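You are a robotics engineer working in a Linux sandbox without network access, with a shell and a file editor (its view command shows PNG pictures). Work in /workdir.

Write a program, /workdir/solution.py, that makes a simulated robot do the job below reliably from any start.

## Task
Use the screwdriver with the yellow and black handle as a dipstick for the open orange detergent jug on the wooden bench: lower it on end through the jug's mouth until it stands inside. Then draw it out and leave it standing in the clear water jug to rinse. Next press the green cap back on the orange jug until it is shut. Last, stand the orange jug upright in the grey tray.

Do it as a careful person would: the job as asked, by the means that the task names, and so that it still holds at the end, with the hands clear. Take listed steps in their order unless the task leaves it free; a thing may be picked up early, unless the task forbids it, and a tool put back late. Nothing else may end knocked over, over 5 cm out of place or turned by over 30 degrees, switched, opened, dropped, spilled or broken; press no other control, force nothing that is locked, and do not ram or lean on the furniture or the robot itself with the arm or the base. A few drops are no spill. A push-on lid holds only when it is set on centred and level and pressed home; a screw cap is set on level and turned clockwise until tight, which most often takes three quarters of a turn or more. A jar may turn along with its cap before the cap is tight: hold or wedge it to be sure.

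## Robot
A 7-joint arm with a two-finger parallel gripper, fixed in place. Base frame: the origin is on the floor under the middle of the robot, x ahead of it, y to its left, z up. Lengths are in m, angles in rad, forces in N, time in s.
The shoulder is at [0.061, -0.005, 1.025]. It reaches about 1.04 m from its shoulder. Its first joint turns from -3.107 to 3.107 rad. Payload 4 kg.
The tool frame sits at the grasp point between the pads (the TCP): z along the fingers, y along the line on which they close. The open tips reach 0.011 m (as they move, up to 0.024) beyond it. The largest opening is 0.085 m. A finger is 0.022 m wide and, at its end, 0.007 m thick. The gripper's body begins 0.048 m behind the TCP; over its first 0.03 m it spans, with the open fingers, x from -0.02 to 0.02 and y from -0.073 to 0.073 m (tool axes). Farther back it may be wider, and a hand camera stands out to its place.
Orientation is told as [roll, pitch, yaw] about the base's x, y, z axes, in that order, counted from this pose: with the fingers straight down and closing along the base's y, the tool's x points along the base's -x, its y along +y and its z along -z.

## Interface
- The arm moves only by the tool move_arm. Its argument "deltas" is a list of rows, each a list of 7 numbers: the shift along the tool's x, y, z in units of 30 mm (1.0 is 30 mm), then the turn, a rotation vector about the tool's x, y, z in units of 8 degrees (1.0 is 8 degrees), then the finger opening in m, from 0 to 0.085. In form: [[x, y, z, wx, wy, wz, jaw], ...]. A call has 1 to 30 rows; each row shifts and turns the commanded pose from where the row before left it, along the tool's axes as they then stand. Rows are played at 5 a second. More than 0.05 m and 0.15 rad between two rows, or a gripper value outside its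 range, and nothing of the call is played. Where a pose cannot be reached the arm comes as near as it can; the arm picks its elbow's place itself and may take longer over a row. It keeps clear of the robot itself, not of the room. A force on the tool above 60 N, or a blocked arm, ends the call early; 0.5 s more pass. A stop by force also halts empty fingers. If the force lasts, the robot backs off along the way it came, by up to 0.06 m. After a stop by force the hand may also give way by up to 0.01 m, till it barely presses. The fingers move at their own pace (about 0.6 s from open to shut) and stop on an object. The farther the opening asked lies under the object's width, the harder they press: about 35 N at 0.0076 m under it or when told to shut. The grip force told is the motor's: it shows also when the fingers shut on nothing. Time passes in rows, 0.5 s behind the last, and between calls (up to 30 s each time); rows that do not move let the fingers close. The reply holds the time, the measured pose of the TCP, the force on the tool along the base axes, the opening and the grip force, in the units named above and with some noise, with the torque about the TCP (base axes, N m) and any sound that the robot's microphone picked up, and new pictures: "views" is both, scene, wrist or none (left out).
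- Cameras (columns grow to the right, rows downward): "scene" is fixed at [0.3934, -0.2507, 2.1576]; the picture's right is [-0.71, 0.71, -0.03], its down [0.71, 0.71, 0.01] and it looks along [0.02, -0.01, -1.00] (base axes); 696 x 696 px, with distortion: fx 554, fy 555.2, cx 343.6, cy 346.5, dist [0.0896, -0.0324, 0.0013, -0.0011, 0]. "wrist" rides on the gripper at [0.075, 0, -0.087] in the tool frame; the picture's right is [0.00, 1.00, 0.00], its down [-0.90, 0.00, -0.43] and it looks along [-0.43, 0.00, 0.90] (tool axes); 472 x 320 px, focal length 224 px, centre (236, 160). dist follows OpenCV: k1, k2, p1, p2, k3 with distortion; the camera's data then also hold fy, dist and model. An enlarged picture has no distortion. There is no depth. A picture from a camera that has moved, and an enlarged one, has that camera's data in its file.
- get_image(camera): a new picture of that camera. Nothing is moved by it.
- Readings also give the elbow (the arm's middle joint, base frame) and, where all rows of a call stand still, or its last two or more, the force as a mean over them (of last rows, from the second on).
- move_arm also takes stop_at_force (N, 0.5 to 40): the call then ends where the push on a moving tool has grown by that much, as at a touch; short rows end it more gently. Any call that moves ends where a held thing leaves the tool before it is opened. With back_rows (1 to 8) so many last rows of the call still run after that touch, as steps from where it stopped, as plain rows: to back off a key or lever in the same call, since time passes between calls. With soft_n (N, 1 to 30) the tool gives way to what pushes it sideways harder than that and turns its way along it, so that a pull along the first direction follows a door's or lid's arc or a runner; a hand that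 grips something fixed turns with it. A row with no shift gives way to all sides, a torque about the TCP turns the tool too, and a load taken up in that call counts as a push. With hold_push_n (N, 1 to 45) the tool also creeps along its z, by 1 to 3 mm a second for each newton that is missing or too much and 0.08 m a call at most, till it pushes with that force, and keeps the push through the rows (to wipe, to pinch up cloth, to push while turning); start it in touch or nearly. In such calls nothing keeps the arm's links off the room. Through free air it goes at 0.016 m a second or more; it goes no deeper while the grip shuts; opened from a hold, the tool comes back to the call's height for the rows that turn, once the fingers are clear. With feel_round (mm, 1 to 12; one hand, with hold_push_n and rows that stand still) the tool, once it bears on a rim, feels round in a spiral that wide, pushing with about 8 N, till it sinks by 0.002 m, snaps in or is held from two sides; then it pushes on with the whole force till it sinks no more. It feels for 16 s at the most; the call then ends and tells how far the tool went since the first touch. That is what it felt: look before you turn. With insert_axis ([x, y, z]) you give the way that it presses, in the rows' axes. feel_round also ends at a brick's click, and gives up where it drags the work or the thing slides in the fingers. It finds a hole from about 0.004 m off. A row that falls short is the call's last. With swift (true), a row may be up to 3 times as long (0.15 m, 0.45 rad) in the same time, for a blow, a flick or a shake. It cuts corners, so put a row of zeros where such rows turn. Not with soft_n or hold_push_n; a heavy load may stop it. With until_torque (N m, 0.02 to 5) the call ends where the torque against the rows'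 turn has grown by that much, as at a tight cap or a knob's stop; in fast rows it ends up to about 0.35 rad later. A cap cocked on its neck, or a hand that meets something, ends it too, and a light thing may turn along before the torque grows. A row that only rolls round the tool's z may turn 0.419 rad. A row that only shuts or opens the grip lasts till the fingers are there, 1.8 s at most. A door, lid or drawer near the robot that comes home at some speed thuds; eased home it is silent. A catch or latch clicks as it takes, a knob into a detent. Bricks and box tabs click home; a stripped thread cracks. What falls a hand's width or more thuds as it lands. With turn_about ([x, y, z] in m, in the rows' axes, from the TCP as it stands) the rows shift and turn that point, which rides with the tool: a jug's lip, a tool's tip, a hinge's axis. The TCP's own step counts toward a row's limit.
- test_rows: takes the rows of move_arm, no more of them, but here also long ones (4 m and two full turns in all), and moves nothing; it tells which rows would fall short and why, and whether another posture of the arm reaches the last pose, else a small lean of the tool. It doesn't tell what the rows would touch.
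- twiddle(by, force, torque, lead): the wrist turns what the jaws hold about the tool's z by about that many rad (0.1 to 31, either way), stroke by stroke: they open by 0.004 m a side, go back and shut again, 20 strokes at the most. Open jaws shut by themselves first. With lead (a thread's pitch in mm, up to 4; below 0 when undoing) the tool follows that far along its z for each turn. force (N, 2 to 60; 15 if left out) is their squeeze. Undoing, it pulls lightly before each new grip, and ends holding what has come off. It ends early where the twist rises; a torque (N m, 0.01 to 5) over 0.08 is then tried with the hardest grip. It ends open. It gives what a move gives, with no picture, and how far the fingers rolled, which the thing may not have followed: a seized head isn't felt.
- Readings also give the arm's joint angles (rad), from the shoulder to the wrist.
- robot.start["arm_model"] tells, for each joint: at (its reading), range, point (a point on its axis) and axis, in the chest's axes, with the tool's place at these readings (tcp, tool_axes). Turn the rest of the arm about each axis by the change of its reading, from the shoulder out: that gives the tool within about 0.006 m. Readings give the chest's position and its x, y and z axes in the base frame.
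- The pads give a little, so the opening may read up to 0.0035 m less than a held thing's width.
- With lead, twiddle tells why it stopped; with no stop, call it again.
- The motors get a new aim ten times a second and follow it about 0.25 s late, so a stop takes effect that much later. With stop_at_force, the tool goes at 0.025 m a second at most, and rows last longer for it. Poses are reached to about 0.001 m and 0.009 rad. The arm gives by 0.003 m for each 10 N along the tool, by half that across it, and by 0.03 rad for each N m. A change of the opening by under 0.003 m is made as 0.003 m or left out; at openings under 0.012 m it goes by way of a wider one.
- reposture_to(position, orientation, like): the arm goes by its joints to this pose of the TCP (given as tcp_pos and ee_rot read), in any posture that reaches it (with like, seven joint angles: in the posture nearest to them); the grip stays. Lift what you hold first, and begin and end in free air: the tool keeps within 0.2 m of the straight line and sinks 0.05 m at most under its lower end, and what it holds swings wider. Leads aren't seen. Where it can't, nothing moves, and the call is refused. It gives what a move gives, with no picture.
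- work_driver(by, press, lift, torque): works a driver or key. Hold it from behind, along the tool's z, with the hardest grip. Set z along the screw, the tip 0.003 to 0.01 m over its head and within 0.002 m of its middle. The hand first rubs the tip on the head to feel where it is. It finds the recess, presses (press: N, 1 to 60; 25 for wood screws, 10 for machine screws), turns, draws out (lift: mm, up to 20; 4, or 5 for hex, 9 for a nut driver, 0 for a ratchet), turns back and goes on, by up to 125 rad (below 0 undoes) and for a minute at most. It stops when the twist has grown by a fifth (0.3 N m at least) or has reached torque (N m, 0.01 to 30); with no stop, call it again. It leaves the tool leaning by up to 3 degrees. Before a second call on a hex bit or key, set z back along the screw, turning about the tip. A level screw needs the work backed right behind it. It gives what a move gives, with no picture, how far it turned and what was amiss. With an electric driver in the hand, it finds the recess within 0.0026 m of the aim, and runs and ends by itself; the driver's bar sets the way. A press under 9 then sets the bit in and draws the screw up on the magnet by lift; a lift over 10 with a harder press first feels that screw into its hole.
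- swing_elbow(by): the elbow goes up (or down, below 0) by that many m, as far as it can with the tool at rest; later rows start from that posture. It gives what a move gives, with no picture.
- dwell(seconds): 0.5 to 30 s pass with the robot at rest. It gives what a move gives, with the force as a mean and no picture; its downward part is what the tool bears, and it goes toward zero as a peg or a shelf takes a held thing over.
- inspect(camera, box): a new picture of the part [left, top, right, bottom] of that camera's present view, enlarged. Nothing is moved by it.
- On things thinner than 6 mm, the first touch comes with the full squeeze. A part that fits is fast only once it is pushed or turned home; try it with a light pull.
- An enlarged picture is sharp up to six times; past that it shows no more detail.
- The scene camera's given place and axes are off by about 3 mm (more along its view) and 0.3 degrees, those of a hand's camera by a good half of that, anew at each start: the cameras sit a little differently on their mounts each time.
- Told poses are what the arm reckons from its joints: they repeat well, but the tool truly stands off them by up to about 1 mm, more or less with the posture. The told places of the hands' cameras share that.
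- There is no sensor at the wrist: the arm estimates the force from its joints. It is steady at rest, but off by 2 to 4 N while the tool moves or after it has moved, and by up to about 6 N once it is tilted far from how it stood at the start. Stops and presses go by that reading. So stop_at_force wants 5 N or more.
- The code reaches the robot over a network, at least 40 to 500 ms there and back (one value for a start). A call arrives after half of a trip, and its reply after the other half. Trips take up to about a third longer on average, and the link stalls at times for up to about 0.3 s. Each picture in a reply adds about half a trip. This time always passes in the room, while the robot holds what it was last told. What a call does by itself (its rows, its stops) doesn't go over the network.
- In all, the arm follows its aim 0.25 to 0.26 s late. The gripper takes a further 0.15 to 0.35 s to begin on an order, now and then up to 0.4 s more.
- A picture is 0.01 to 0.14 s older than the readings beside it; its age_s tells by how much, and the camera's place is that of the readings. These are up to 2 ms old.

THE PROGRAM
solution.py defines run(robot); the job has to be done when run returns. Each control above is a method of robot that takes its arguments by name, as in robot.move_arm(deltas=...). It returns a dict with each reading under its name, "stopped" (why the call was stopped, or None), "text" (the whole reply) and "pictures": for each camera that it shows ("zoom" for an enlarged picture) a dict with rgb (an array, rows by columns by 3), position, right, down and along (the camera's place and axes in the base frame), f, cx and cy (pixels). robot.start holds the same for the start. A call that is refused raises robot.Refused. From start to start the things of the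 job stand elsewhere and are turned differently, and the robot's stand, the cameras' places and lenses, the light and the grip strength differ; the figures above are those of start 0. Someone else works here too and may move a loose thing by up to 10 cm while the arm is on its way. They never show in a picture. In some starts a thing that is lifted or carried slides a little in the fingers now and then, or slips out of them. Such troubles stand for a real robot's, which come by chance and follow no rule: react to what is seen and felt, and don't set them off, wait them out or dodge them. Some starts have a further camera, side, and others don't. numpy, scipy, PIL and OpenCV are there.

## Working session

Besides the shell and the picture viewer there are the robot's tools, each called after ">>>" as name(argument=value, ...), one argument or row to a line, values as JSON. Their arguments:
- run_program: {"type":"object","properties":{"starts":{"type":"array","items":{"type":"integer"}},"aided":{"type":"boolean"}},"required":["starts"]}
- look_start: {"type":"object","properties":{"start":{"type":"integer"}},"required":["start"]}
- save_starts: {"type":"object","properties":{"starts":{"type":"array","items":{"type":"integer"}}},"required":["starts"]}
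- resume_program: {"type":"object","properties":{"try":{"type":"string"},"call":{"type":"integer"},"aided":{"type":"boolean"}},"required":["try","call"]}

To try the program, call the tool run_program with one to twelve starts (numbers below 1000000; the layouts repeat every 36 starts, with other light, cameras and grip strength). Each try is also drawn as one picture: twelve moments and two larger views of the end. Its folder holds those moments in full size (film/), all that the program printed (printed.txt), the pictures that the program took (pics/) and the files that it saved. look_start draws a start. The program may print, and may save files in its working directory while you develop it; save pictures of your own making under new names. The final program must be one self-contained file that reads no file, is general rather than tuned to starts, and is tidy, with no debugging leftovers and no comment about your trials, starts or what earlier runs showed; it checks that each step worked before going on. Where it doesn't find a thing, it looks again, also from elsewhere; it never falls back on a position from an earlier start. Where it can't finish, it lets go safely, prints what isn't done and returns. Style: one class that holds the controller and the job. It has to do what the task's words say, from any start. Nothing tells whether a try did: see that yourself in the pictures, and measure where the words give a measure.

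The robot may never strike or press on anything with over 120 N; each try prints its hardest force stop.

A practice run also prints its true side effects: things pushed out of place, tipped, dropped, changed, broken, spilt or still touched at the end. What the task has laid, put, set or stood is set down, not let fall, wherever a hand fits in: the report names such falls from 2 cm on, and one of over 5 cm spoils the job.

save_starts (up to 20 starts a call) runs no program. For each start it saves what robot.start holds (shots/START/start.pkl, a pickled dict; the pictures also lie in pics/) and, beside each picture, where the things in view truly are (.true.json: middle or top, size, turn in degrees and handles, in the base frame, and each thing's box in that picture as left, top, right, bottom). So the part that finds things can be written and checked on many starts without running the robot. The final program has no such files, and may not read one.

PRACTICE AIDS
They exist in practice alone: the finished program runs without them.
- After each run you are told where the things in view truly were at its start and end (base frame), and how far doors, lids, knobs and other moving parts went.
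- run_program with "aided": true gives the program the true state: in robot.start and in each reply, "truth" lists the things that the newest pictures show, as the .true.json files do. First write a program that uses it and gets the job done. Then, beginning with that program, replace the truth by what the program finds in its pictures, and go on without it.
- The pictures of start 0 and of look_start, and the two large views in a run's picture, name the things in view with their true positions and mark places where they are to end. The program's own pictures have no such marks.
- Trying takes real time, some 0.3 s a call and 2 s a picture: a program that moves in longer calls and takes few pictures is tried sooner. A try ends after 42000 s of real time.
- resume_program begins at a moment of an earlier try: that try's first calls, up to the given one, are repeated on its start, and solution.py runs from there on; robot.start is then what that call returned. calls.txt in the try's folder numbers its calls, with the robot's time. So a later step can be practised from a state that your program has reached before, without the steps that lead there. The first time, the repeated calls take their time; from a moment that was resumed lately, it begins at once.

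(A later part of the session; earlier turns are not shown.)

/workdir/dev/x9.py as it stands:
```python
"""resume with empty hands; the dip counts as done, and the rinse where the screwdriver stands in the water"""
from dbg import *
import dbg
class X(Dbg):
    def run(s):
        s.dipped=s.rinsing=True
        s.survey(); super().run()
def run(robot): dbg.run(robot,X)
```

```bash
cd /workdir; cat solution.py; wc dev/sol.py
```

```text
import sys; sys.path.insert(0,'/workdir/dev')
from x9 import run
 1321  7715 65780 dev/sol.py
```

```bash
cd /workdir; sed -n 1,420p dev/sol.py
```

```text
"""Dip the screwdriver in the detergent jug, rinse it, shut the jug and stand it in the tray.

Things are found with the wrist camera: each has a model of coloured convex parts, which is
fitted to the pictures. Moves are planned with a model of the hand made of balls.

A pose is (x, y, z, heading, tilt). For the tool, the heading is that of its camera side, and a
tilt swings the fingers from straight down toward it. For a thing, the heading is that of its x
axis, and a tilt raises that axis.
"""
import contextlib
import itertools
import re

import cv2
import numpy as np
from scipy.spatial.transform import Rotation

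UP = np.array([0, 0, 1.0])
RISE = np.array([0, 0, 1.0, 0, 0])


def heading(angle):
    return np.stack([np.cos(angle), np.sin(angle), np.zeros_like(angle)], -1)


def wrap(angle):
    return (angle + np.pi) % (2 * np.pi) - np.pi


def tool_axes(pose):
    """The tool's x, y and z as columns, for one pose or an array of poses."""
    level, tilt = heading(pose[..., 3]), pose[..., 4:5]
    return np.stack([level * np.cos(tilt) + UP * np.sin(tilt), heading(pose[..., 3] - np.pi / 2),
                     level * np.sin(tilt) - UP * np.cos(tilt)], -1)


def thing_axes(pose):
    return tool_axes(pose) * (1, -1, -1)


def place(pose, points):
    """Where points of a thing's model lie in the base frame."""
    return pose[:3] + np.asarray(points) @ thing_axes(pose).T


def middle_of(name, pose):
    return place(pose, np.mean(BULK[name], 0)[:3])


def bearing(point):
    return np.arctan2(point[..., 1] - SHOULDER[1], point[..., 0] - SHOULDER[0])


def apart(a, b):
    return np.linalg.norm(a[..., :2] - b[..., :2], axis=-1)


def span(a, b):
    """The length of the way between two poses, with their turns counted in."""
    shift, turn = (b - a)[..., :3], (b - a)[..., 3:]
    return np.linalg.norm(shift, axis=-1) + 0.2 * np.linalg.norm(turn, axis=-1)


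def crowding(room):
    """The cost of having little room round the arm."""
    return np.where(room > 0.004, 30 * np.maximum(0.035 - room, 0), np.inf)


def hold_on(tool, pose):
    return np.r_[(pose - tool)[:3] @ tool_axes(tool), wrap((pose - tool)[3:])]


def carried(tool, hold):
    return tool + np.r_[tool_axes(tool) @ hold[:3], hold[3:]]


def tool_for(pose, hold):
    """The tool's pose that brings what it holds so to this pose, with the wrist least wound."""
    tool = pose - hold * (0, 0, 0, 1, 1)
    tool[..., :3] -= tool_axes(tool) @ hold[:3]
    tool[..., 3] = bearing(tool) + wrap(tool[..., 3] - bearing(tool))
    tool[..., 4] = wrap(tool[..., 4])
    return tool


def on_end(pose):
    """Whether a thing's x axis is upright: a standing screwdriver, or a cap on its side."""
    return abs(np.sin(pose[4])) > 0.8


def facing(pose, azimuth):
    """The same pose of a round thing, told with this heading."""
    return np.r_[pose[:3], azimuth, pose[4] * np.copysign(1, np.cos(pose[3] - azimuth))]


def squared(pose, tool):
    """A lying screwdriver's pose once the pads have turned it square to them."""
    turn = wrap(2 * (tool[3] - pose[3])) / 2
    offset = Rotation.from_rotvec(turn * UP).apply((pose - tool)[:3])
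    return np.r_[tool[:3] + offset, pose[3] + turn, pose[4]]


def rested(name, pose):
    """The nearest pose in which a thing rests on the bench."""
    tilt = np.pi / 2 * np.round(pose[4] / (np.pi / 2)) if name == CAP else 0
    height = PATCH[name][3] + CAP_RADIUS * abs(np.sin(tilt)) + CAP_HEIGHT * (np.cos(tilt) < -0.5)
    return np.r_[pose[:2], TOP + height, pose[3], tilt]


def drawn_back(tool):
    return tool - np.r_[0.08 * tool_axes(tool)[:, 2], 0, 0]


def lathe(*profile, axis=2, square=0.0):
    """Corners of a round (or squarish) solid with these pairs of height and radius."""
    a = np.linspace(0, 2 * np.pi, 24, endpoint=False)
    ring = heading(a) * (1 + square * np.sin(2 * a[:, None]) ** 2)
    return np.roll(np.vstack([ring * r + UP * h for h, r in profile]), axis - 2, 1)


def block(xs, ys, zs=(0,)):
    return np.array(list(itertools.product(xs, ys, zs)), float)


def bars(radius, *corners):
    """The pieces of a handle that runs through these (x, z) corners."""
    knob = radius * np.vstack([np.eye(3), -np.eye(3)])
    return [np.vstack([knob + (x, 0, z) for x, z in pair]) for pair in zip(corners, corners[1:])]


# The robot. A hold is a pose relative to the tool: a place in its axes, then two angles added.
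SHOULDER = np.array([0.06, 0, 1.025])
UPPER_ARM, FOREARM, HAND = 0.421, 0.314, 0.3095
OPEN, AJAR = 0.085, 0.065
LOOK_DOWN = 0.45  # the tilt at which the camera looks straight down
CAMERA = np.array([0.075, 0, -0.087, 0, 0])
FINGERTIP = np.array([-0.009, 0, 0.024, 0, 0])  # the lower edge of the shut, tilted fingers
HAND_BALLS = [(0, 0, -0.075, 0.03), (0, 0, -0.1, 0.04), (0, 0, -0.14, 0.042), (0, 0, -0.18, 0.042),
              (0, 0, -0.22, 0.042), (0, 0, -0.26, 0.048), (0, 0, -0.31, 0.065),
              (-0.035, 0, -0.105, 0.03), (0.083, 0, -0.1, 0.025), (0.055, 0, -0.115, 0.015),
              (0.062, 0.025, -0.15, 0.028), (0.062, -0.025, -0.15, 0.028)]
# The left finger's outline in the picture, at openings of 0.085 m and 0.033 m.
FINGER_OUTLINE = np.array([
    [(0, 275), (25, 260), (60, 262), (88, 243), (118, 206), (142, 190), (154, 192), (159, 218),
     (132, 283), (131, 320), (0, 320)],
    [(0, 318), (112, 232), (150, 234), (166, 215), (178, 188), (195, 182), (203, 186), (204, 215),
     (196, 262), (193, 320), (0, 320)]], float)

# The work place. The bench's own frame sits at the middle of its front edge, x toward the wall.
TOP = 0.88
BENCH_SIDE = np.array([0.32, -0.32, TOP, -np.pi / 4, 0])  # where the first look for it goes
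FURNITURE = np.array([  # boxes as x, y and z ranges in that frame
    (0, 0.5, -0.52, 0.52, -1, 0),  # bench
    (0.293, 0.5, -0.3, 0.35, 0, 0.035), (0.273, 0.5, 0.05, 0.4, 0, 0.07),  # tools at its back
    (0.363, 0.5, 0.01, 0.51, 0.165, 0.46),  # cabinet
    (0.393, 0.5, -0.52, -0.01, 0.12, 0.39), (0.233, 0.5, -0.6, 0.6, 0.7, 1.4),  # shelves
    (0.498, 2, -2, 2, -1, 2), (-2, 2, -2, -0.57, -1, 2), (-2, 2, 0.575, 2, -1, 2)])  # walls, rack
SURVEYS = [[(0, 0.27, 0.5), (0, 0, 0.5), (0, -0.27, 0.5)],  # camera places in that frame
           [(0.12, -0.33, 0.44), (0.12, -0.11, 0.44), (0.12, 0.11, 0.44), (0.12, 0.33, 0.44)]]

# The things. Jugs have their handle along x. The screwdriver's origin is in its yellow butt.
JUG, WATER, CAP, TRAY, DRIVER = 'orange jug', 'water jug', 'cap', 'tray', 'screwdriver'
BUTT, BENCH = 'butt', 'bench'
THINGS = (JUG, TRAY, WATER, CAP, DRIVER)
FLOOR = 0.004  # thickness of the jugs' and the tray's bottoms
RIM = {JUG: 0.165, WATER: 0.15}
LEAN = {JUG: np.radians(7.5), WATER: np.radians(18)}  # of the screwdriver when it rests on the rim
TIP_OFFSET = 0.014  # from the jug's axis to the tip of the leaning screwdriver
SEAT = 0.152  # height of the cap's foot when it sits on the neck
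CAP_RADIUS, CAP_HEIGHT, CAP_GRIP = 0.036, 0.038, 0.024
TURNING = (0.97, 0.97 - np.pi / 2)  # the tool's tilts at the ends of a quarter turn of the cap
# The cap's way onto the neck: its foot's height over the rim, its lead and its tilt.
CAPPING = [(0.03, 0, 0), (0.024, -0.015, 0.42), (0.002, -0.015, 0.42), (0.002, 0.001, 0.42),
           (0.001, 0.005, 0.2), (-0.005, 0.007, 0), (-0.006, 0.004, 0), (SEAT - RIM[JUG], 0.004, 0)]
COLLAR, LENGTH = 0.095, 0.211  # from the screwdriver's origin to its collar and its tip
BUTT_HOLD = np.array([0.0227, 0, 0.0024, 0, np.radians(25)])
# Where, from its butt, a lying screwdriver may be taken to move it, and what each place costs.
DEPTHS = {0.044: 0, 0.03: 0.03, 0.122: 1, 0.155: 1.5}
WIDTH, OPENING = {DRIVER: 0.0335, CAP: 0.072}, {DRIVER: AJAR, CAP: OPEN}
SHAFT_WIDTH = 0.006

COLOURS = {'none': 0, 'blank': 0, 'orange': 1, 'yellow': 2, 'black': 0.7, 'steel': 0.5, 'green': 1,
           'blue': 3, 'water': 1, 'grey': 1, 'wood': 1, 'other': 1}  # with their weights in a fit
CODE = {colour: i for i, colour in enumerate(COLOURS)}
WEIGHTS = np.array(list(COLOURS.values()), np.float32)
YELLOW_BUTT = lathe((0.005, 0.005), (0.002, 0.0105), (-0.004, 0.016), (-0.014, 0.0175),
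                    axis=0, square=0.06) * (1, 1, 0.93)
PARTS = {
    JUG: [('orange', lathe((0, 0.045), (0.006, 0.048), (0.115, 0.048), (0.147, 0.03))),
          ('orange', lathe((0.147, 0.0295), (0.165, 0.0295))), ('blank', lathe((0.165, 0.028)))]
    + [('orange', bar) for bar in bars(0.0065, (0.045, 0.11), (0.085, 0.103), (0.085, 0.04),
                                       (0.045, 0.03))],
    WATER: [('water', lathe((0.07, 0.051), (0.077, 0.053)))]
    + [('blue', bar) for bar in bars(0.006, (0.06, 0.131), (0.094, 0.13), (0.093, 0.037),
                                     (0.056, 0.036))],
    CAP: [('green', lathe((0, CAP_RADIUS), (CAP_HEIGHT, 0.034)))],
    TRAY: [('grey', block((-0.09, 0.09), (-0.06, 0.06), (0, 0.03)))],
    DRIVER: [('yellow', YELLOW_BUTT),
             ('black', lathe((-0.015, 0.0175), (-0.04, 0.0177), (-0.076, 0.0098),
                             axis=0, square=0.06) * (1, 1, 0.93)),
             ('yellow', lathe((-0.077, 0.0114), (-0.097, 0.0114), (-0.101, 0.009), axis=0)),
             ('steel', lathe((-0.101, 0.003), (-0.207, 0.003), axis=0))],
    BUTT: [('yellow', YELLOW_BUTT)],
    BENCH: [('wood', block((0, 0.33), (-0.52, 0.52))), ('other', block((-0.06, 0), (-0.52, 0.52)))]
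    + [('other', block((0, 0.33), (0.52 * s, 0.56 * s))) for s in (-1, 1)]}
# How a thing is first spotted: the colour, height and radius of a patch, and its origin's height.
PATCH = {JUG: ('orange', 0.09, 0.035, 0), WATER: ('water', 0.07, 0.03, 0),
         CAP: ('green', 0.025, 0.02, 0), TRAY: ('grey', 0.015, 0.04, 0),
         DRIVER: ('yellow', 0.016, 0.008, 0.0155), BUTT: ('yellow', 0.205, 0.008, 0.209)}
# The colour that must end at a thing's outline, and how much it counts where it doesn't.
HALO = {JUG: ('orange', 1), WATER: ('blue', 1), CAP: ('green', 1), TRAY: ('grey', 2),
        DRIVER: ('black', 0.35), BUTT: ('yellow', 1)}
BULK = {  # balls that stand for a thing in planning
    JUG: [(0, 0, 0.05, 0.05), (0, 0, 0.105, 0.049), (0, 0, 0.142, 0.034), (0.075, 0, 0.105, 0.02)],
    WATER: [(0, 0, 0.105, 0.05), (0.082, 0, 0.128, 0.02)]
    + [(*(0.042 * heading(a))[:2], 0.137, 0.02) for a in np.arange(12) * np.pi / 6],
    CAP: [(0, 0, 0.019, 0.038)],
    TRAY: [(x, y, 0.012, 0.036) for x in (-0.06, -0.02, 0.02, 0.06) for y in (-0.03, 0.03)],
    DRIVER: [(-x, 0, 0, 0.019 if x < 0.1 else 0.008) for x in np.linspace(0.005, 0.205, 9)]}
GOOD_MATCH, SURE_MATCH = 0.35, {JUG: 0.5, WATER: 0.85}
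REACH = {JUG: 0.2, WATER: 0.2, TRAY: 0.2}  # how far from its last place a thing is looked for
SLIDE, TURN, LIFT = 0.008 * np.eye(5)[:2], 0.12 * np.eye(5)[3:4], 0.004 * np.eye(5)[2:3]
MARGIN = 0.022  # kept round the arm on its way
ATTEMPTS = 16


class DetergentJob:
    """The controller and the job. A step that goes wrong raises RuntimeError and is tried again."""

    def __init__(self, robot):
        self.robot = robot
        self.reading = robot.start
        self.jaw = OPEN
        roll = robot.start['joint angles'][6]
        self.pose = np.array([0, 0, 0, bearing(np.array(robot.start['tcp_pos'])) + roll, 0])
        self.rebase()
        self.random = np.random.default_rng(0)
        self.bench = BENCH_SIDE
        self.wood = None  # the bench's colour, against which all others are judged
        self.mount = np.zeros(3)  # correction of the camera's place, in the tool's axes
        self.things = {}  # poses at which things last rested
        self.held = {}  # holds of what is carried
        self.leeway = 0.0  # taken off the things' generous bulks where a step finds no room
        self.bumps = []  # balls where a finger may have met an unknown thing
        self.skew = 0.0  # the held screwdriver's angle toward the tool's y
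        self.level = False  # whether the load has to stay level and low
        self.dipped = self.rinsing = self.shut = self.stowed = False

    # ---- The job ----

    def run(self):
        troubles = []
        for _ in range(ATTEMPTS):
            try:
                self.get_clear()
                if troubles[-3:] == 3 * troubles[-1:]:
                    self.let_go_below()
                elif troubles[-2:] == 2 * troubles[-1:] or self.level:
                    self.put_down()  # another hold may do better
                self.survey()
                if not self.steps_left():
                    return
                for step, _ in self.steps_left():
                    step()
                    self.leeway = 0.0
            except (RuntimeError, self.robot.Refused) as trouble:
                print(f'Trouble: {trouble}')
                troubles.append(str(trouble))
                if 'room' in troubles[-1]:
                    self.leeway = min(self.leeway + 0.006, 0.018)
                if troubles[-5:] == 5 * troubles[-1:]:
                    break
        self.give_up()

    def steps_left(self):
        steps = [(self.dipped, self.dip, 'standing the screwdriver in the orange jug'),
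                 (self.rinsing, self.rinse, 'standing the screwdriver in the water jug'),
                 (self.shut, self.shut_jug, 'pressing the cap shut'),
                 (self.stowed, self.stow_jug, 'standing the orange jug in the tray')]
        return [(step, text) for done, step, text in steps if not done]

    def dip(self):
        self.stand_driver_in(JUG)
        self.dipped = True

    def rinse(self):
        self.stand_driver_in(WATER)
        self.rinsing = True

    def shut_jug(self):
        if not self.cap_is_seated():
            if CAP not in self.held:
                self.take_cap()
            self.set_cap_on()
        self.press_cap()

    def stow_jug(self):
        self.look_down_at(TRAY)
        self.look_aslant_at(JUG)
        _, grasp = self.approach(CAP, self.plan_jug_grasp)
        if not self.cap_is_on():
            raise RuntimeError('the jug is not seen under its cap')
        self.things[JUG][:2] = self.things[CAP][:2]
        self.lower(grasp)
        self.take(CAP, JUG, level=True)
        self.move(self.pose + 0.04 * RISE, step=0.006)
        self.set_down(self.carry_to_tray(), OPEN)
        self.move(self.pose + 0.06 * RISE)
        self.stowed = True

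    def get_clear(self):
        """Rises from wherever a step ended."""
        self.rebase()
        self.bumps = []
        heights = np.arange(0, 0.25, 0.03)
        room = self.clearance(self.pose + np.outer(heights, RISE))
        if room[0] < 0.02:
            self.feel(self.pose + heights[np.argmax(np.minimum(room, 0.025))] * RISE, 15)
        if not self.held:
            self.grip(OPEN)

    def give_up(self):
        for step in (self.get_clear, self.put_down, self.let_go_below):
            try:
                step()
            except (RuntimeError, self.robot.Refused) as trouble:
                print(f'Trouble: {trouble}')
        for _, text in self.steps_left():
            print(f'Not done: {text}')

    # ---- The screwdriver ----

    def take_driver(self):
        jug = self.driver_stands_in()
        if jug:
            self.draw_driver_from(jug)
        else:
            self.pick_up(DRIVER, self.plan_lying_grasp)
            self.move(self.pose + 0.04 * RISE, step=0.012)
        self.fit_held(self.look())

    def draw_driver_from(self, jug):
        self.grip(AJAR)
        _, grasp = self.approach(DRIVER, lambda: self.plan_standing_grasp(jug))
        self.lower(grasp)
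        pose = self.things[DRIVER]
        lean = (np.pi / 2 - pose[4]) * np.cos(pose[3] - grasp[3])
        self.things[DRIVER] = np.r_[pose[:3], grasp[3], np.pi / 2 - lean]
        self.take(DRIVER)
        self.lower(self.upright_in(jug, grasp[3], 0.025), 10)
        self.lower(self.upright_in(jug, grasp[3], RIM[jug] + 0.025), 10)

    def plan_lying_grasp(self):
        """A grasp by the butt or, where there is no room for it, a move to where there is."""
        pose = self.things[DRIVER]
        grasp = tool_for(pose, BUTT_HOLD)
        room = self.sweep([grasp + 0.06 * RISE, grasp], skip=[DRIVER]).min()
        if room >= 0.015:
            return [grasp + 0.06 * RISE, grasp]
        moves = [(4 + crowding(room), [grasp])]
        spots = self.spots_for(DRIVER, 0)
        later = self.room_to_stand(tool_for(spots, BUTT_HOLD), {DRIVER: BUTT_HOLD})
        spots, later = (each[np.argsort(-later)[:600]] for each in (spots, later))
        worth = crowding(later - 0.008) + 5 * np.maximum(0.1 - self.on_bench(spots[:, :3])[:, 0], 0)
        for skew, depth, turn, tilt in itertools.product((0, 0.5, -0.5), DEPTHS, (0, np.pi),
                                                         (0, 0.2, -0.2, 0.45, 0.7)):
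            grasp = tool_for(np.r_[place(pose, (-depth, 0, 0)), pose[3] + turn + skew, tilt],
                             np.array([0, 0, 0.011, 0, 0]))
            room = self.sweep([grasp + 0.06 * RISE, grasp], skip=[DRIVER]).min()
            cost = 4 * abs(skew) + 0.3 * abs(tilt) + DEPTHS[depth] + crowding(room + 0.004)
            if cost < min(each for each, _ in moves):
                hold = hold_on(grasp, squared(pose, grasp))
                more, goal = self.best_shift(DRIVER, grasp, hold, spots, worth)
                moves.append((cost + more, [grasp, goal]))
        cost, path = min(moves, key=lambda move: move[0])
        if np.isinf(cost):
            raise RuntimeError('no room to take the screwdriver')
        return [path[0] + 0.06 * RISE, *path]

    def plan_standing_grasp(self, jug):
        pose = self.things[DRIVER]
        paths, costs = [], []
        for azimuth in np.r_[self.headings(pose), self.pose[3]]:
            lean = (np.pi / 2 - pose[4]) * heading(pose[3] - azimuth)
            grasp = tool_for(np.r_[pose[:3], azimuth, np.pi / 2 - lean[0]], BUTT_HOLD)
            paths.append([drawn_back(grasp), grasp, grasp + (RIM[jug] + 0.025) * RISE])
            costs.append(5 * abs(lean[1]) + span(self.pose, paths[-1][0]))
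        return self.choose(paths, costs, skip=[DRIVER, jug])[:2]

    def upright_in(self, jug, azimuth, height, lean=0.0, offset=0.0):
        """The tool's pose that has the screwdriver's tip at this height in the jug."""
        tip = self.things[jug][:3] + height * UP - offset * heading(azimuth)
        butt = tip + LENGTH * (np.cos(lean) * UP + np.sin(lean) * heading(azimuth))
        butt += self.skew * (LENGTH - max(RIM[jug] - height, 0)) * heading(azimuth + np.pi / 2)
        return tool_for(np.r_[butt, azimuth, np.pi / 2 - lean], self.held[DRIVER])

    def plan_insertion(self, jug):
        paths, costs = [], []
        for azimuth in self.headings(self.things[jug]):
            rest = self.upright_in(jug, azimuth, FLOOR, LEAN[jug], TIP_OFFSET)
            paths.append([self.upright_in(jug, azimuth, RIM[jug] + 0.025),
                          self.upright_in(jug, azimuth, 0.09), rest, drawn_back(rest)])
            aside = abs(azimuth - bearing(self.things[jug]))
            costs.append(0.5 * abs(aside - 0.5) + 0.1 * abs(azimuth - self.pose[3]))
        return self.choose(paths, costs, skip=[jug], low=True)

    def stand_driver_in(self, jug):
        if DRIVER not in self.held:
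            self.take_driver()
        for again in range(4):
            before = self.things[jug]
            self.look_aslant_at(jug)
            above = self.plan_insertion(jug)[0]
            self.travel(above)
            view = self.look()
            self.fit_held(view)
            if self.is_below(view, jug) or again and apart(before, self.things[jug]) < 0.012:
                break
        else:
            raise RuntimeError(f'the {jug} is not under the screwdriver')
```

```bash
cd /workdir; sed -n 420,860p dev/sol.py
```

```text
            raise RuntimeError(f'the {jug} is not under the screwdriver')
        self.settle(self.upright_in(jug, above[3], RIM[jug] + 0.025))
        self.lower(self.upright_in(jug, above[3], 0.09), 6)
        rest = self.upright_in(jug, above[3], FLOOR, LEAN[jug], TIP_OFFSET)
        self.lower(rest + 0.02 * RISE, 6)
        self.set_down(rest, AJAR)
        self.move(drawn_back(self.pose), step=0.015)
        self.observe(DRIVER)
        if self.driver_stands_in() != jug:
            raise RuntimeError(f'the screwdriver does not stand in the {jug}')

    def driver_stands_in(self):
        pose = self.things[DRIVER]
        if DRIVER not in self.held and on_end(pose):
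            return min((JUG, WATER), key=lambda jug: apart(pose, self.things[jug]))

    # ---- The cap ----

    def plan_cap_grasp(self):
        pose = self.things[CAP]
        paths, costs = [], []
        for azimuth, tilt in itertools.product(self.headings(pose), (LOOK_DOWN, 0.6)):
            grasp = np.r_[pose[:3] + CAP_GRIP * UP, azimuth, tilt]
            paths.append([grasp + 0.06 * RISE, grasp])
            costs.append(0.3 * abs(azimuth - bearing(grasp)) + tilt)
        if not pose[4]:
            with contextlib.suppress(RuntimeError):
                return self.choose(paths, costs, [CAP, JUG] if self.cap_is_up() else [CAP], True)
        return self.plan_cap_move()

    def plan_cap_move(self):
        """A move of the cap to where there is room, with a quarter turn up if it has fallen."""
        pose = self.things[CAP]
        middle = place(pose, (0, 0, CAP_GRIP if np.cos(pose[4]) > -0.5 else CAP_HEIGHT - CAP_GRIP))

        def turn_by(grasp):
            turn = sum(TURNING) - 2 * grasp[4]
            gain = np.cos(facing(pose, grasp[3])[4] + turn) - np.cos(pose[4])
            return turn * (abs(turn) > 1.5 and gain > 0.5)

        azimuths = pose[3] + np.arange(0, 6.2, np.pi if on_end(pose) else np.pi / 12)
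        grasps = [tool_for(np.r_[middle, azimuth, tilt], np.zeros(5))
                  for azimuth, tilt in itertools.product(azimuths, (*TURNING, -0.3, 0, 0.3, 0.6))]
        paths = [[grasp + 0.06 * RISE, grasp] for grasp in grasps]
        costs = [span(self.pose, grasp) - 2 * abs(turn_by(grasp)) for grasp in grasps]
        above, grasp = self.choose(paths, costs, skip=[CAP], low=True)
        pose = facing(pose, grasp[3])
        hold, tilt = hold_on(grasp, pose), pose[4] + turn_by(grasp)
        spots = self.spots_for(CAP, tilt)
        level = tool_for(spots, hold) * (1, 1, 1, 1, 0)
        if np.cos(tilt) < 0.5:  # another quarter turn will follow
            tilts = TURNING[::1 if np.sin(tilt) > 0 else -1]
            regrasps = [tool_for(level + (0, 0, 0, back, each), np.zeros(5))
                        for back, each in zip((0, np.pi), tilts)]
        else:
            regrasps = [np.c_[level[:, :3], bearing(level), np.full(len(level), LOOK_DOWN)]]
        later = np.max([self.room_to_stand(each, {}, [CAP]) for each in regrasps], 0)
        cost, goal = self.best_shift(CAP, grasp, hold, spots, crowding(later))
        if np.isinf(cost):
            raise RuntimeError('no room to move the cap')
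        return [above, grasp, goal]

    def take_cap(self):
        self.pick_up(CAP, self.plan_cap_grasp)
        if self.things[CAP][2] < TOP + SEAT / 2:  # its known height shows the camera's error
            self.fit_held(self.look())
            error = carried(self.pose, self.held[CAP])[2] - TOP
            self.mount -= error * tool_axes(self.pose)[2]
        self.move(self.pose + 0.04 * RISE, step=0.012)

    def cap_over_neck(self, azimuth, height, ahead=0.0, tilt=0.0):
        foot = self.things[JUG][:3] + (RIM[JUG] + height) * UP + ahead * heading(azimuth)
        return tool_for(np.r_[foot, azimuth, tilt], self.held[CAP])

    def plan_capping(self):
        paths, costs = [], []
        for azimuth in self.headings(self.things[JUG]):
            path = [self.cap_over_neck(azimuth, *stage) for stage in CAPPING]
            paths.append([self.cap_over_neck(azimuth, 0.04, -0.105), *path])
            costs.append(0.3 * abs(azimuth - bearing(path[0])) + 1.5 * self.hazard(paths[-1][0]))
        return self.choose(paths, costs, skip=[JUG], low=True)

    def set_cap_on(self):
        """Hooks the tilted cap's low edge over the neck, which centres it, and levels it."""
        azimuth = self.approach(JUG, self.plan_capping)[0][3]
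        self.move(self.cap_over_neck(azimuth, *CAPPING[0]), step=0.02)
        self.fit_held(self.look())
        tilted, *hooking, seated = (self.cap_over_neck(azimuth, *stage) for stage in CAPPING[1:])
        self.settle(tilted)
        self.move(*hooking, step=0.008, stop_at_force=8)
        if self.feel(seated - 0.012 * RISE, 6, step=0.002):
            raise RuntimeError('the cap did not meet the neck')
        if self.pose[2] > seated[2] + 0.009:
            raise RuntimeError('the cap is caught on the rim')
        self.release(OPEN)
        self.move(self.pose + 0.06 * RISE, step=0.015)
        self.observe(CAP)
        if not self.cap_is_seated():
            raise RuntimeError('the cap does not sit on the neck')

    def plan_press(self):
        top = self.things[CAP][:3] + CAP_HEIGHT * UP
        paths, costs = [], []
        for azimuth, tilt in itertools.product(self.headings(top), (LOOK_DOWN, 0.6)):
            touch = tool_for(np.r_[top, azimuth, tilt], FINGERTIP)
            paths.append([touch + 0.04 * RISE, touch])
            costs.append(span(self.pose, touch) + tilt)
        return self.choose(paths, costs, skip=[CAP, JUG])

    def press_cap(self):
        """Presses the middle of the cap with the shut fingers, ever harder, until it snaps."""
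        above, touch = self.approach(CAP, self.plan_press)
        self.grip(0)
        if self.feel(touch - 0.012 * RISE, 6, step=0.003):
            raise RuntimeError('the fingers did not meet the cap')
        for _ in range(18):
            if self.shut or self.reading['ft_force'][2] > 48:
                break
            self.move(self.pose - 0.0025 * RISE)
        self.shut = True  # put to the proof when the jug is lifted by it
        self.move(above, step=0.015)
        self.grip(OPEN)
        self.observe(CAP)
        if not self.cap_is_on():
            raise RuntimeError('the cap did not stay on the neck')

    def cap_is_up(self):
        return CAP not in self.held and self.things[CAP][2] > TOP + SEAT / 2

    def cap_is_on(self):
        return self.cap_is_up() and apart(self.things[CAP], self.things[JUG]) < 0.03

    def cap_is_seated(self):
        return self.cap_is_on() and self.things[CAP][2] < self.things[JUG][2] + SEAT + 0.007

    # ---- The shut jug ----

    def place_in_tray(self, start, hold):
        """The tool's best pose for standing the jug in the tray, and how awkward that is."""
        tray = self.things[TRAY]
        end, askew = block((0, np.pi), np.radians([0, 20, -20, 35, -35]))[:, :2].T
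        middles = tray[:3] + FLOOR * UP - 0.015 * heading(tray[3] + end)
        goals = tool_for(np.c_[middles, tray[3] + end + askew, 0 * end], hold)
        room = self.room_to_stand(goals, {JUG: hold}, [CAP, TRAY])
        backward = ((start - tray)[:3] * heading(goals[:, 3])).sum(1) / apart(start, tray)
        costs = (0.3 * np.abs(askew) + 0.3 * np.abs(goals[:, 3] - bearing(goals))
                 + span(start, goals) + 0.5 * np.maximum(backward, 0) + crowding(room))
        return goals[np.argmin(costs)], costs.min()

    def plan_jug_grasp(self):
        jug = self.things[JUG]
        paths, costs = [], []
        for azimuth, tilt in itertools.product(self.headings(jug), (LOOK_DOWN, 0.6)):
            grasp = np.r_[self.things[CAP][:2], jug[2] + SEAT + CAP_GRIP, azimuth, tilt]
            paths.append([grasp + 0.06 * RISE, grasp])
            costs.append(self.place_in_tray(grasp, hold_on(grasp, jug))[1]
                         + tilt + 0.3 * abs(azimuth - bearing(jug)))
        return self.choose(paths, costs, skip=[CAP, JUG])

    def carry_to_tray(self):
        """Carries the jug low, looks at it and at the tray from near by, and crosses the rim."""
        hold = self.held[CAP]
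        for _ in range(4):
            tray = self.things[TRAY]
            goal, cost = self.place_in_tray(self.pose, self.held[JUG])
            if np.isinf(cost):
                raise RuntimeError('no room for the hand at the tray')
            way = self.route(goal + 0.036 * RISE, [TRAY])
            poses = np.vstack([np.linspace(a, b) for a, b in zip([self.pose, *way], way)])
            self.travel(poses[np.argmax(apart(poses, tray) < 0.175)])
            view = self.look()
            self.check_jug_follows(view)
            self.fit_held(view)
            if span(hold, self.held[CAP]) > 0.013:
                raise RuntimeError('the jug has slid in the fingers')
            self.update(view, TRAY)
            if apart(tray, self.things[TRAY]) < 0.012:
                self.move(self.pose + 0.012 * RISE, step=0.006)
                self.travel(goal + 0.048 * RISE, [TRAY])
                return goal
        raise RuntimeError('the tray does not stay in one place')

    def check_jug_follows(self, view):
        left, lifted = self.things[JUG], view['held'][JUG]
        views = self.unhidden([view], JUG, left)
        if (apart(left, lifted) > 0.06 and self.match(views, JUG, left) > GOOD_MATCH
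                and self.score(views, JUG, left) > self.score(views, JUG, lifted)):
            self.lose_jug()

    def lose_jug(self):
        del self.held[JUG]
        self.level = False
        raise RuntimeError('the cap came off the jug')

    def jug_is_in_tray(self):
        tray = self.things[TRAY]
        along, across, _ = np.abs((self.things[CAP] - tray)[:3] @ thing_axes(tray))
        return along < 0.05 and across < 0.02

    # ---- Handling ----

    def headings(self, point):
        return bearing(point) + np.radians(np.arange(-90, 91, 15))

    def approach(self, name, plan):
        """Goes to the start of a planned path and looks; plans anew while the thing has moved."""
        for _ in range(4):
            path, before = plan(), self.things[name]
            self.travel(path[0])
            self.observe(name)
            after = self.things[name]
            turn = (thing_axes(after) - thing_axes(before))[:, 0 if name == DRIVER else 2]
            stands = name == DRIVER and on_end(before) and on_end(after)  # its lean is uncertain
            if apart(before, after) < 0.012 and (stands or np.linalg.norm(turn) < 0.07):
                return [pose + (after - before) * (1, 1, 0, 0, 0) for pose in path]
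        raise RuntimeError(f'the {name} does not stay in one place')

    def pick_up(self, name, plan):
        """Grips a thing, having first moved it wherever the plan ends with a place for it."""
        for _ in range(7):
            self.look_down_at(name)
            self.grip(OPENING[name])
            above, grasp, *spot = self.approach(name, plan)
            if not self.feel(grasp, 8):
                print(f'Trouble: the fingers met something beside the {name}')
                tips = block([0], (-self.jaw / 2, self.jaw / 2), [0.012]) @ tool_axes(self.pose).T
                self.bumps += [(*(self.pose[:3] + tip), 0.012) for tip in tips]
                self.move(above, step=0.015)
                continue
            self.bumps = []
            self.take(name, level=bool(spot))
            if not spot:
                return
            self.move(grasp + 0.04 * RISE, step=0.01)
            self.travel(spot[0] + 0.04 * RISE)
            self.set_down(spot[0], OPENING[name])
            self.move(self.pose + 0.06 * RISE)
        raise RuntimeError(f'the {name} does not come to lie as needed')

    def take(self, *names, level=False):
        opening, width = self.jaw, WIDTH[names[0]]
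        if DRIVER in names and apart(self.pose, self.things[DRIVER]) > COLLAR:
            width = SHAFT_WIDTH
        if abs(self.grip(0) - width) > min(0.006, 0.6 * width):
            self.grip(opening)
            raise RuntimeError(f'the fingers missed the {names[0]}')
        if CAP in names:
            self.things[CAP] = facing(self.things[CAP], self.pose[3])
        else:
            self.things[DRIVER] = squared(self.things[DRIVER], self.pose)
        self.held = {name: hold_on(self.pose, self.things[name]) for name in names}
        self.level, self.skew = level, 0.0

    def resting(self):
        return {name: pose for name, pose in self.things.items() if name not in self.held}

    def release(self, opening):
        self.things.update({name: carried(self.pose, hold) for name, hold in self.held.items()})
        self.held, self.level = {}, False
        self.grip(opening)

    def check_grip(self):
        left = 'left the tool' in (self.reading['stopped'] or '')
        if self.held and (left or self.reading['grip_width'] < 0.002):
            lost = ' and the '.join(self.held)
            self.release(OPEN)
            raise RuntimeError(f'the {lost} slipped from the fingers')
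        if JUG in self.held and not self.shut:
            self.things[JUG] = rested(JUG, carried(self.pose, self.held[JUG]))
            self.lose_jug()

    def set_down(self, goal, opening):
        """Lowers the load until it bears, near the goal's height, and lets go."""
        name = next(iter(self.held))
        highest = carried(goal, self.held[name])[2] + 0.018
        if self.feel(goal - 0.015 * RISE, 6, step=0.002):
            if JUG in self.held:
                self.lose_jug()
            raise RuntimeError('the load found nothing to stand on')
        if carried(self.pose, self.held[name])[2] > highest:
            self.fit_held(self.look())  # it may have slid in the fingers
        if carried(self.pose, self.held[name])[2] > highest:
            raise RuntimeError('the load met something on its way down')
        self.release(opening)

    def spots_for(self, name, tilt):
        """Poses, drawn at random, in which a thing rests well on the bench with this tilt."""
        spots = self.random.uniform((0, -0.46, 0, 0, 0), (0.28, 0.46, 0, 2 * np.pi, 0), (12000, 5))
        spots[:, :3] = place(self.bench, spots[:, :3])
        spots[:, [2, 4]] = rested(name, tilt * np.eye(5)[4])[[2, 4]]
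        bulk = np.array(BULK[name])
        inward = self.on_bench(spots[:, None, :3] + bulk[:, :3] @ thing_axes(spots).swapaxes(1, 2))
        return spots[(np.abs(inward[..., 0] - 0.15) + bulk[:, 3]).max(1) < 0.135]

    def best_shift(self, name, start, hold, spots, costs=0):
        """The cost and the tool's pose of the best of these spots; a low, straight way is liked."""
        goals = tool_for(spots, hold)
        costs = 1 + costs + span(start, goals) + crowding(self.room_to_stand(goals, {name: hold}))
        for i in np.argsort(costs)[:60]:
            way = np.linspace(start, goals[i], 25) + 0.04 * RISE
            if self.clearance(way, [name], True, {name: hold}).min() > MARGIN:
                costs[i] -= 1
                break
        return costs.min(), goals[np.argmin(costs)]

    def room_to_stand(self, poses, held, skip=()):
        return np.minimum(*(self.clearance(poses + height * RISE, [*held, *skip], True, held)
                            for height in (0, 0.06)))

    def put_down(self):
        if self.held:
            name = JUG if JUG in self.held else next(iter(self.held))
            hold = self.held[name]
            spots = self.spots_for(name, carried(self.pose, hold)[4])
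            cost, goal = self.best_shift(name, self.pose, hold, spots)
            if np.isinf(cost):
                raise RuntimeError(f'no room to put the {name} down')
            for pose in self.route(goal + 0.04 * RISE):
                self.lower(pose, 10)
            self.set_down(goal, OPEN)
            self.move(self.pose + 0.06 * RISE)

    def let_go_below(self):
        if self.held and not self.feel(np.r_[self.pose[:2], TOP, self.pose[3:]], 6):
            self.release(OPEN)
            self.get_clear()

    # ---- Looking ----

    def survey(self):
        """Finds the bench and all things from high up, and checks what has been done so far."""
        views, found = [], {}
        for stations in SURVEYS:
            shots = []
            for point in place(self.bench, stations):
                self.travel(tool_for(np.r_[point, self.bench[3], 0.52], CAMERA))
                shots.append(self.shoot())
            if self.wood is None:
                self.wood = np.median(self.chroma(shots[1]['rgb'])[60:170, 100:380], (0, 1))
            views += [self.prepare(shot) for shot in shots]
            if not self.things:
                self.find_bench(views)
            found = {name: name in self.held or self.locate(views, name, REACH.get(name))
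                     for name in THINGS}
            if found[DRIVER] and self.driver_stands_in():  # it hides much of that jug
                found[self.driver_stands_in()] = True
            if all(found.values()):
                self.rinsing &= self.driver_stands_in() == WATER
                self.shut &= self.cap_is_on()
                self.stowed &= self.shut and self.jug_is_in_tray()
                return
        raise RuntimeError('not seen: ' + ', '.join(name for name in found if not found[name]))

    def find_bench(self, views):
        points = place(self.bench, block(np.arange(-0.09, 0.1, 0.03), (-0.05, 0, 0.05)))
        pose = self.best(views, BENCH, [np.r_[point, self.bench[3:]] for point in points])
        self.bench = self.refine(views, BENCH, pose, np.vstack([2 * SLIDE, TURN / 6]), 4)

    def look_at(self, name, height, backs):
        """Observes a thing from this height and one of these distances back, best the first."""
        middle = middle_of(name, self.things[name])
        paths, costs, tilts = [], [], (LOOK_DOWN, 0.6, 0.3, 0.8)
        for azimuth, tilt, back in itertools.product(self.headings(middle), tilts, backs):
            point = np.r_[middle[:2], TOP + height] - back * heading(azimuth)
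            pose = tool_for(np.r_[point, azimuth, tilt], CAMERA)
            paths.append([pose])
            costs.append(abs(tilt - LOOK_DOWN) + 0.3 * abs(azimuth - bearing(middle))
                         + 5 * abs(back - backs[0]) + self.hazard(pose))
        self.travel(self.choose(paths, costs)[0])
        self.observe(name)

    def look_down_at(self, name):
        self.look_at(name, self.things[name][2] - TOP + 0.26, (0, 0.04, 0.08, 0.14))

    def look_aslant_at(self, jug):
        """Looks at a jug from where neither its cap nor a thing in the hand hides it."""
        self.look_at(jug, 0.41, (0.12, 0.15, 0.1, 0.18))

    def observe(self, name):
        view = self.look()
        self.fit_held(view)
        if not self.update(view, name):
            raise RuntimeError(f'the {name} is not seen where it was')

    def update(self, view, name):
        """Locates this thing anew, and any other that is plainly no longer where it was."""
        for other, pose in self.resting().items():
            sight = middle_of(other, pose) - view['position']
            if other == name or on_end(pose) or np.hypot(*sight[:2]) > -1.2 * sight[2]:
                continue  # a shallow view misleads
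            views = self.unhidden([view], other, pose)
            if (self.share_seen(views, other, pose) > 0.4
                    and self.match(views, other, pose) < GOOD_MATCH):
                self.locate([view], other, 0.16, least=0.6)
        return self.locate([view], name, 0.16)

    def locate(self, views, name, within=None, least=GOOD_MATCH):
        """Keeps the best fit of a thing, anywhere or this near to its last place, if it is good."""
        fits = [self.fit(views, name, pose) for pose in self.search(views, name)]
        if name == DRIVER:
            fits += self.standing_fits(views)
        if name == CAP:
            fits += self.side_fits(views, [pose for _, pose in fits])
            fits += [self.fit(views, CAP, pose) for pose in self.search(views, CAP, SEAT)]
        if name == WATER and TRAY in self.things:  # the tray has the water's colour
            fits = [fit for fit in fits if apart(fit[1], self.things[TRAY]) > 0.08]
        last = self.things.get(name)
        if last is not None:
            fits = [fit for fit in fits if not within or apart(fit[1], last) < within]
            if on_end(last) == (name == CAP):
                merit, pose = self.fit(views, name, rested(name, last))
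                fits.append((merit + 0.05, pose))
        merit, pose = max(fits, key=lambda fit: fit[0], default=(0, None))
        if merit > least:
            if DRIVER in self.things and self.driver_stands_in() == name:
                self.things[DRIVER][:2] += (pose - last)[:2]
            if name == CAP and pose[2] == TOP and self.looks_hollow(views, pose):
                pose = rested(CAP, pose + np.pi * np.eye(5)[4])
            self.things[name] = pose
        return merit > least

    def fit(self, views, name, pose):
        """The best pose near this one, and its merit; little seen or oddly placed counts less."""
        views = self.unhidden(views, name, pose)
        if name != CAP or on_end(pose):
            sideways = np.r_[0.008 * heading(pose[3] + np.pi / 2), 0, 0]
            steps = np.vstack([SLIDE, TURN, TURN + sideways, TURN - sideways])
        else:
            steps = np.vstack([SLIDE, LIFT]) if pose[2] > TOP + SEAT / 2 else SLIDE
        pose = self.refine(views, name, pose, steps)
        inward = self.on_bench(middle_of(name, pose))[0]
        astray = max(0.015 - inward, inward - 0.31, 0)
        enough = 0.12 if name == JUG and self.shut else 0.33  # the cap hides most of its jug
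        seen = min(1, self.share_seen(views, name, pose) / enough)
        return seen * self.match(views, name, pose) - 10 * astray, pose

    def standing_fits(self, views):
        """The screwdriver standing in a jug: its lean follows from where the butt is."""
        jugs = [self.things[jug] for jug in (JUG, WATER) if jug in self.things]
        for pose in self.search(views, BUTT) if jugs else []:
            pose = self.refine(views, BUTT, pose, SLIDE)
```

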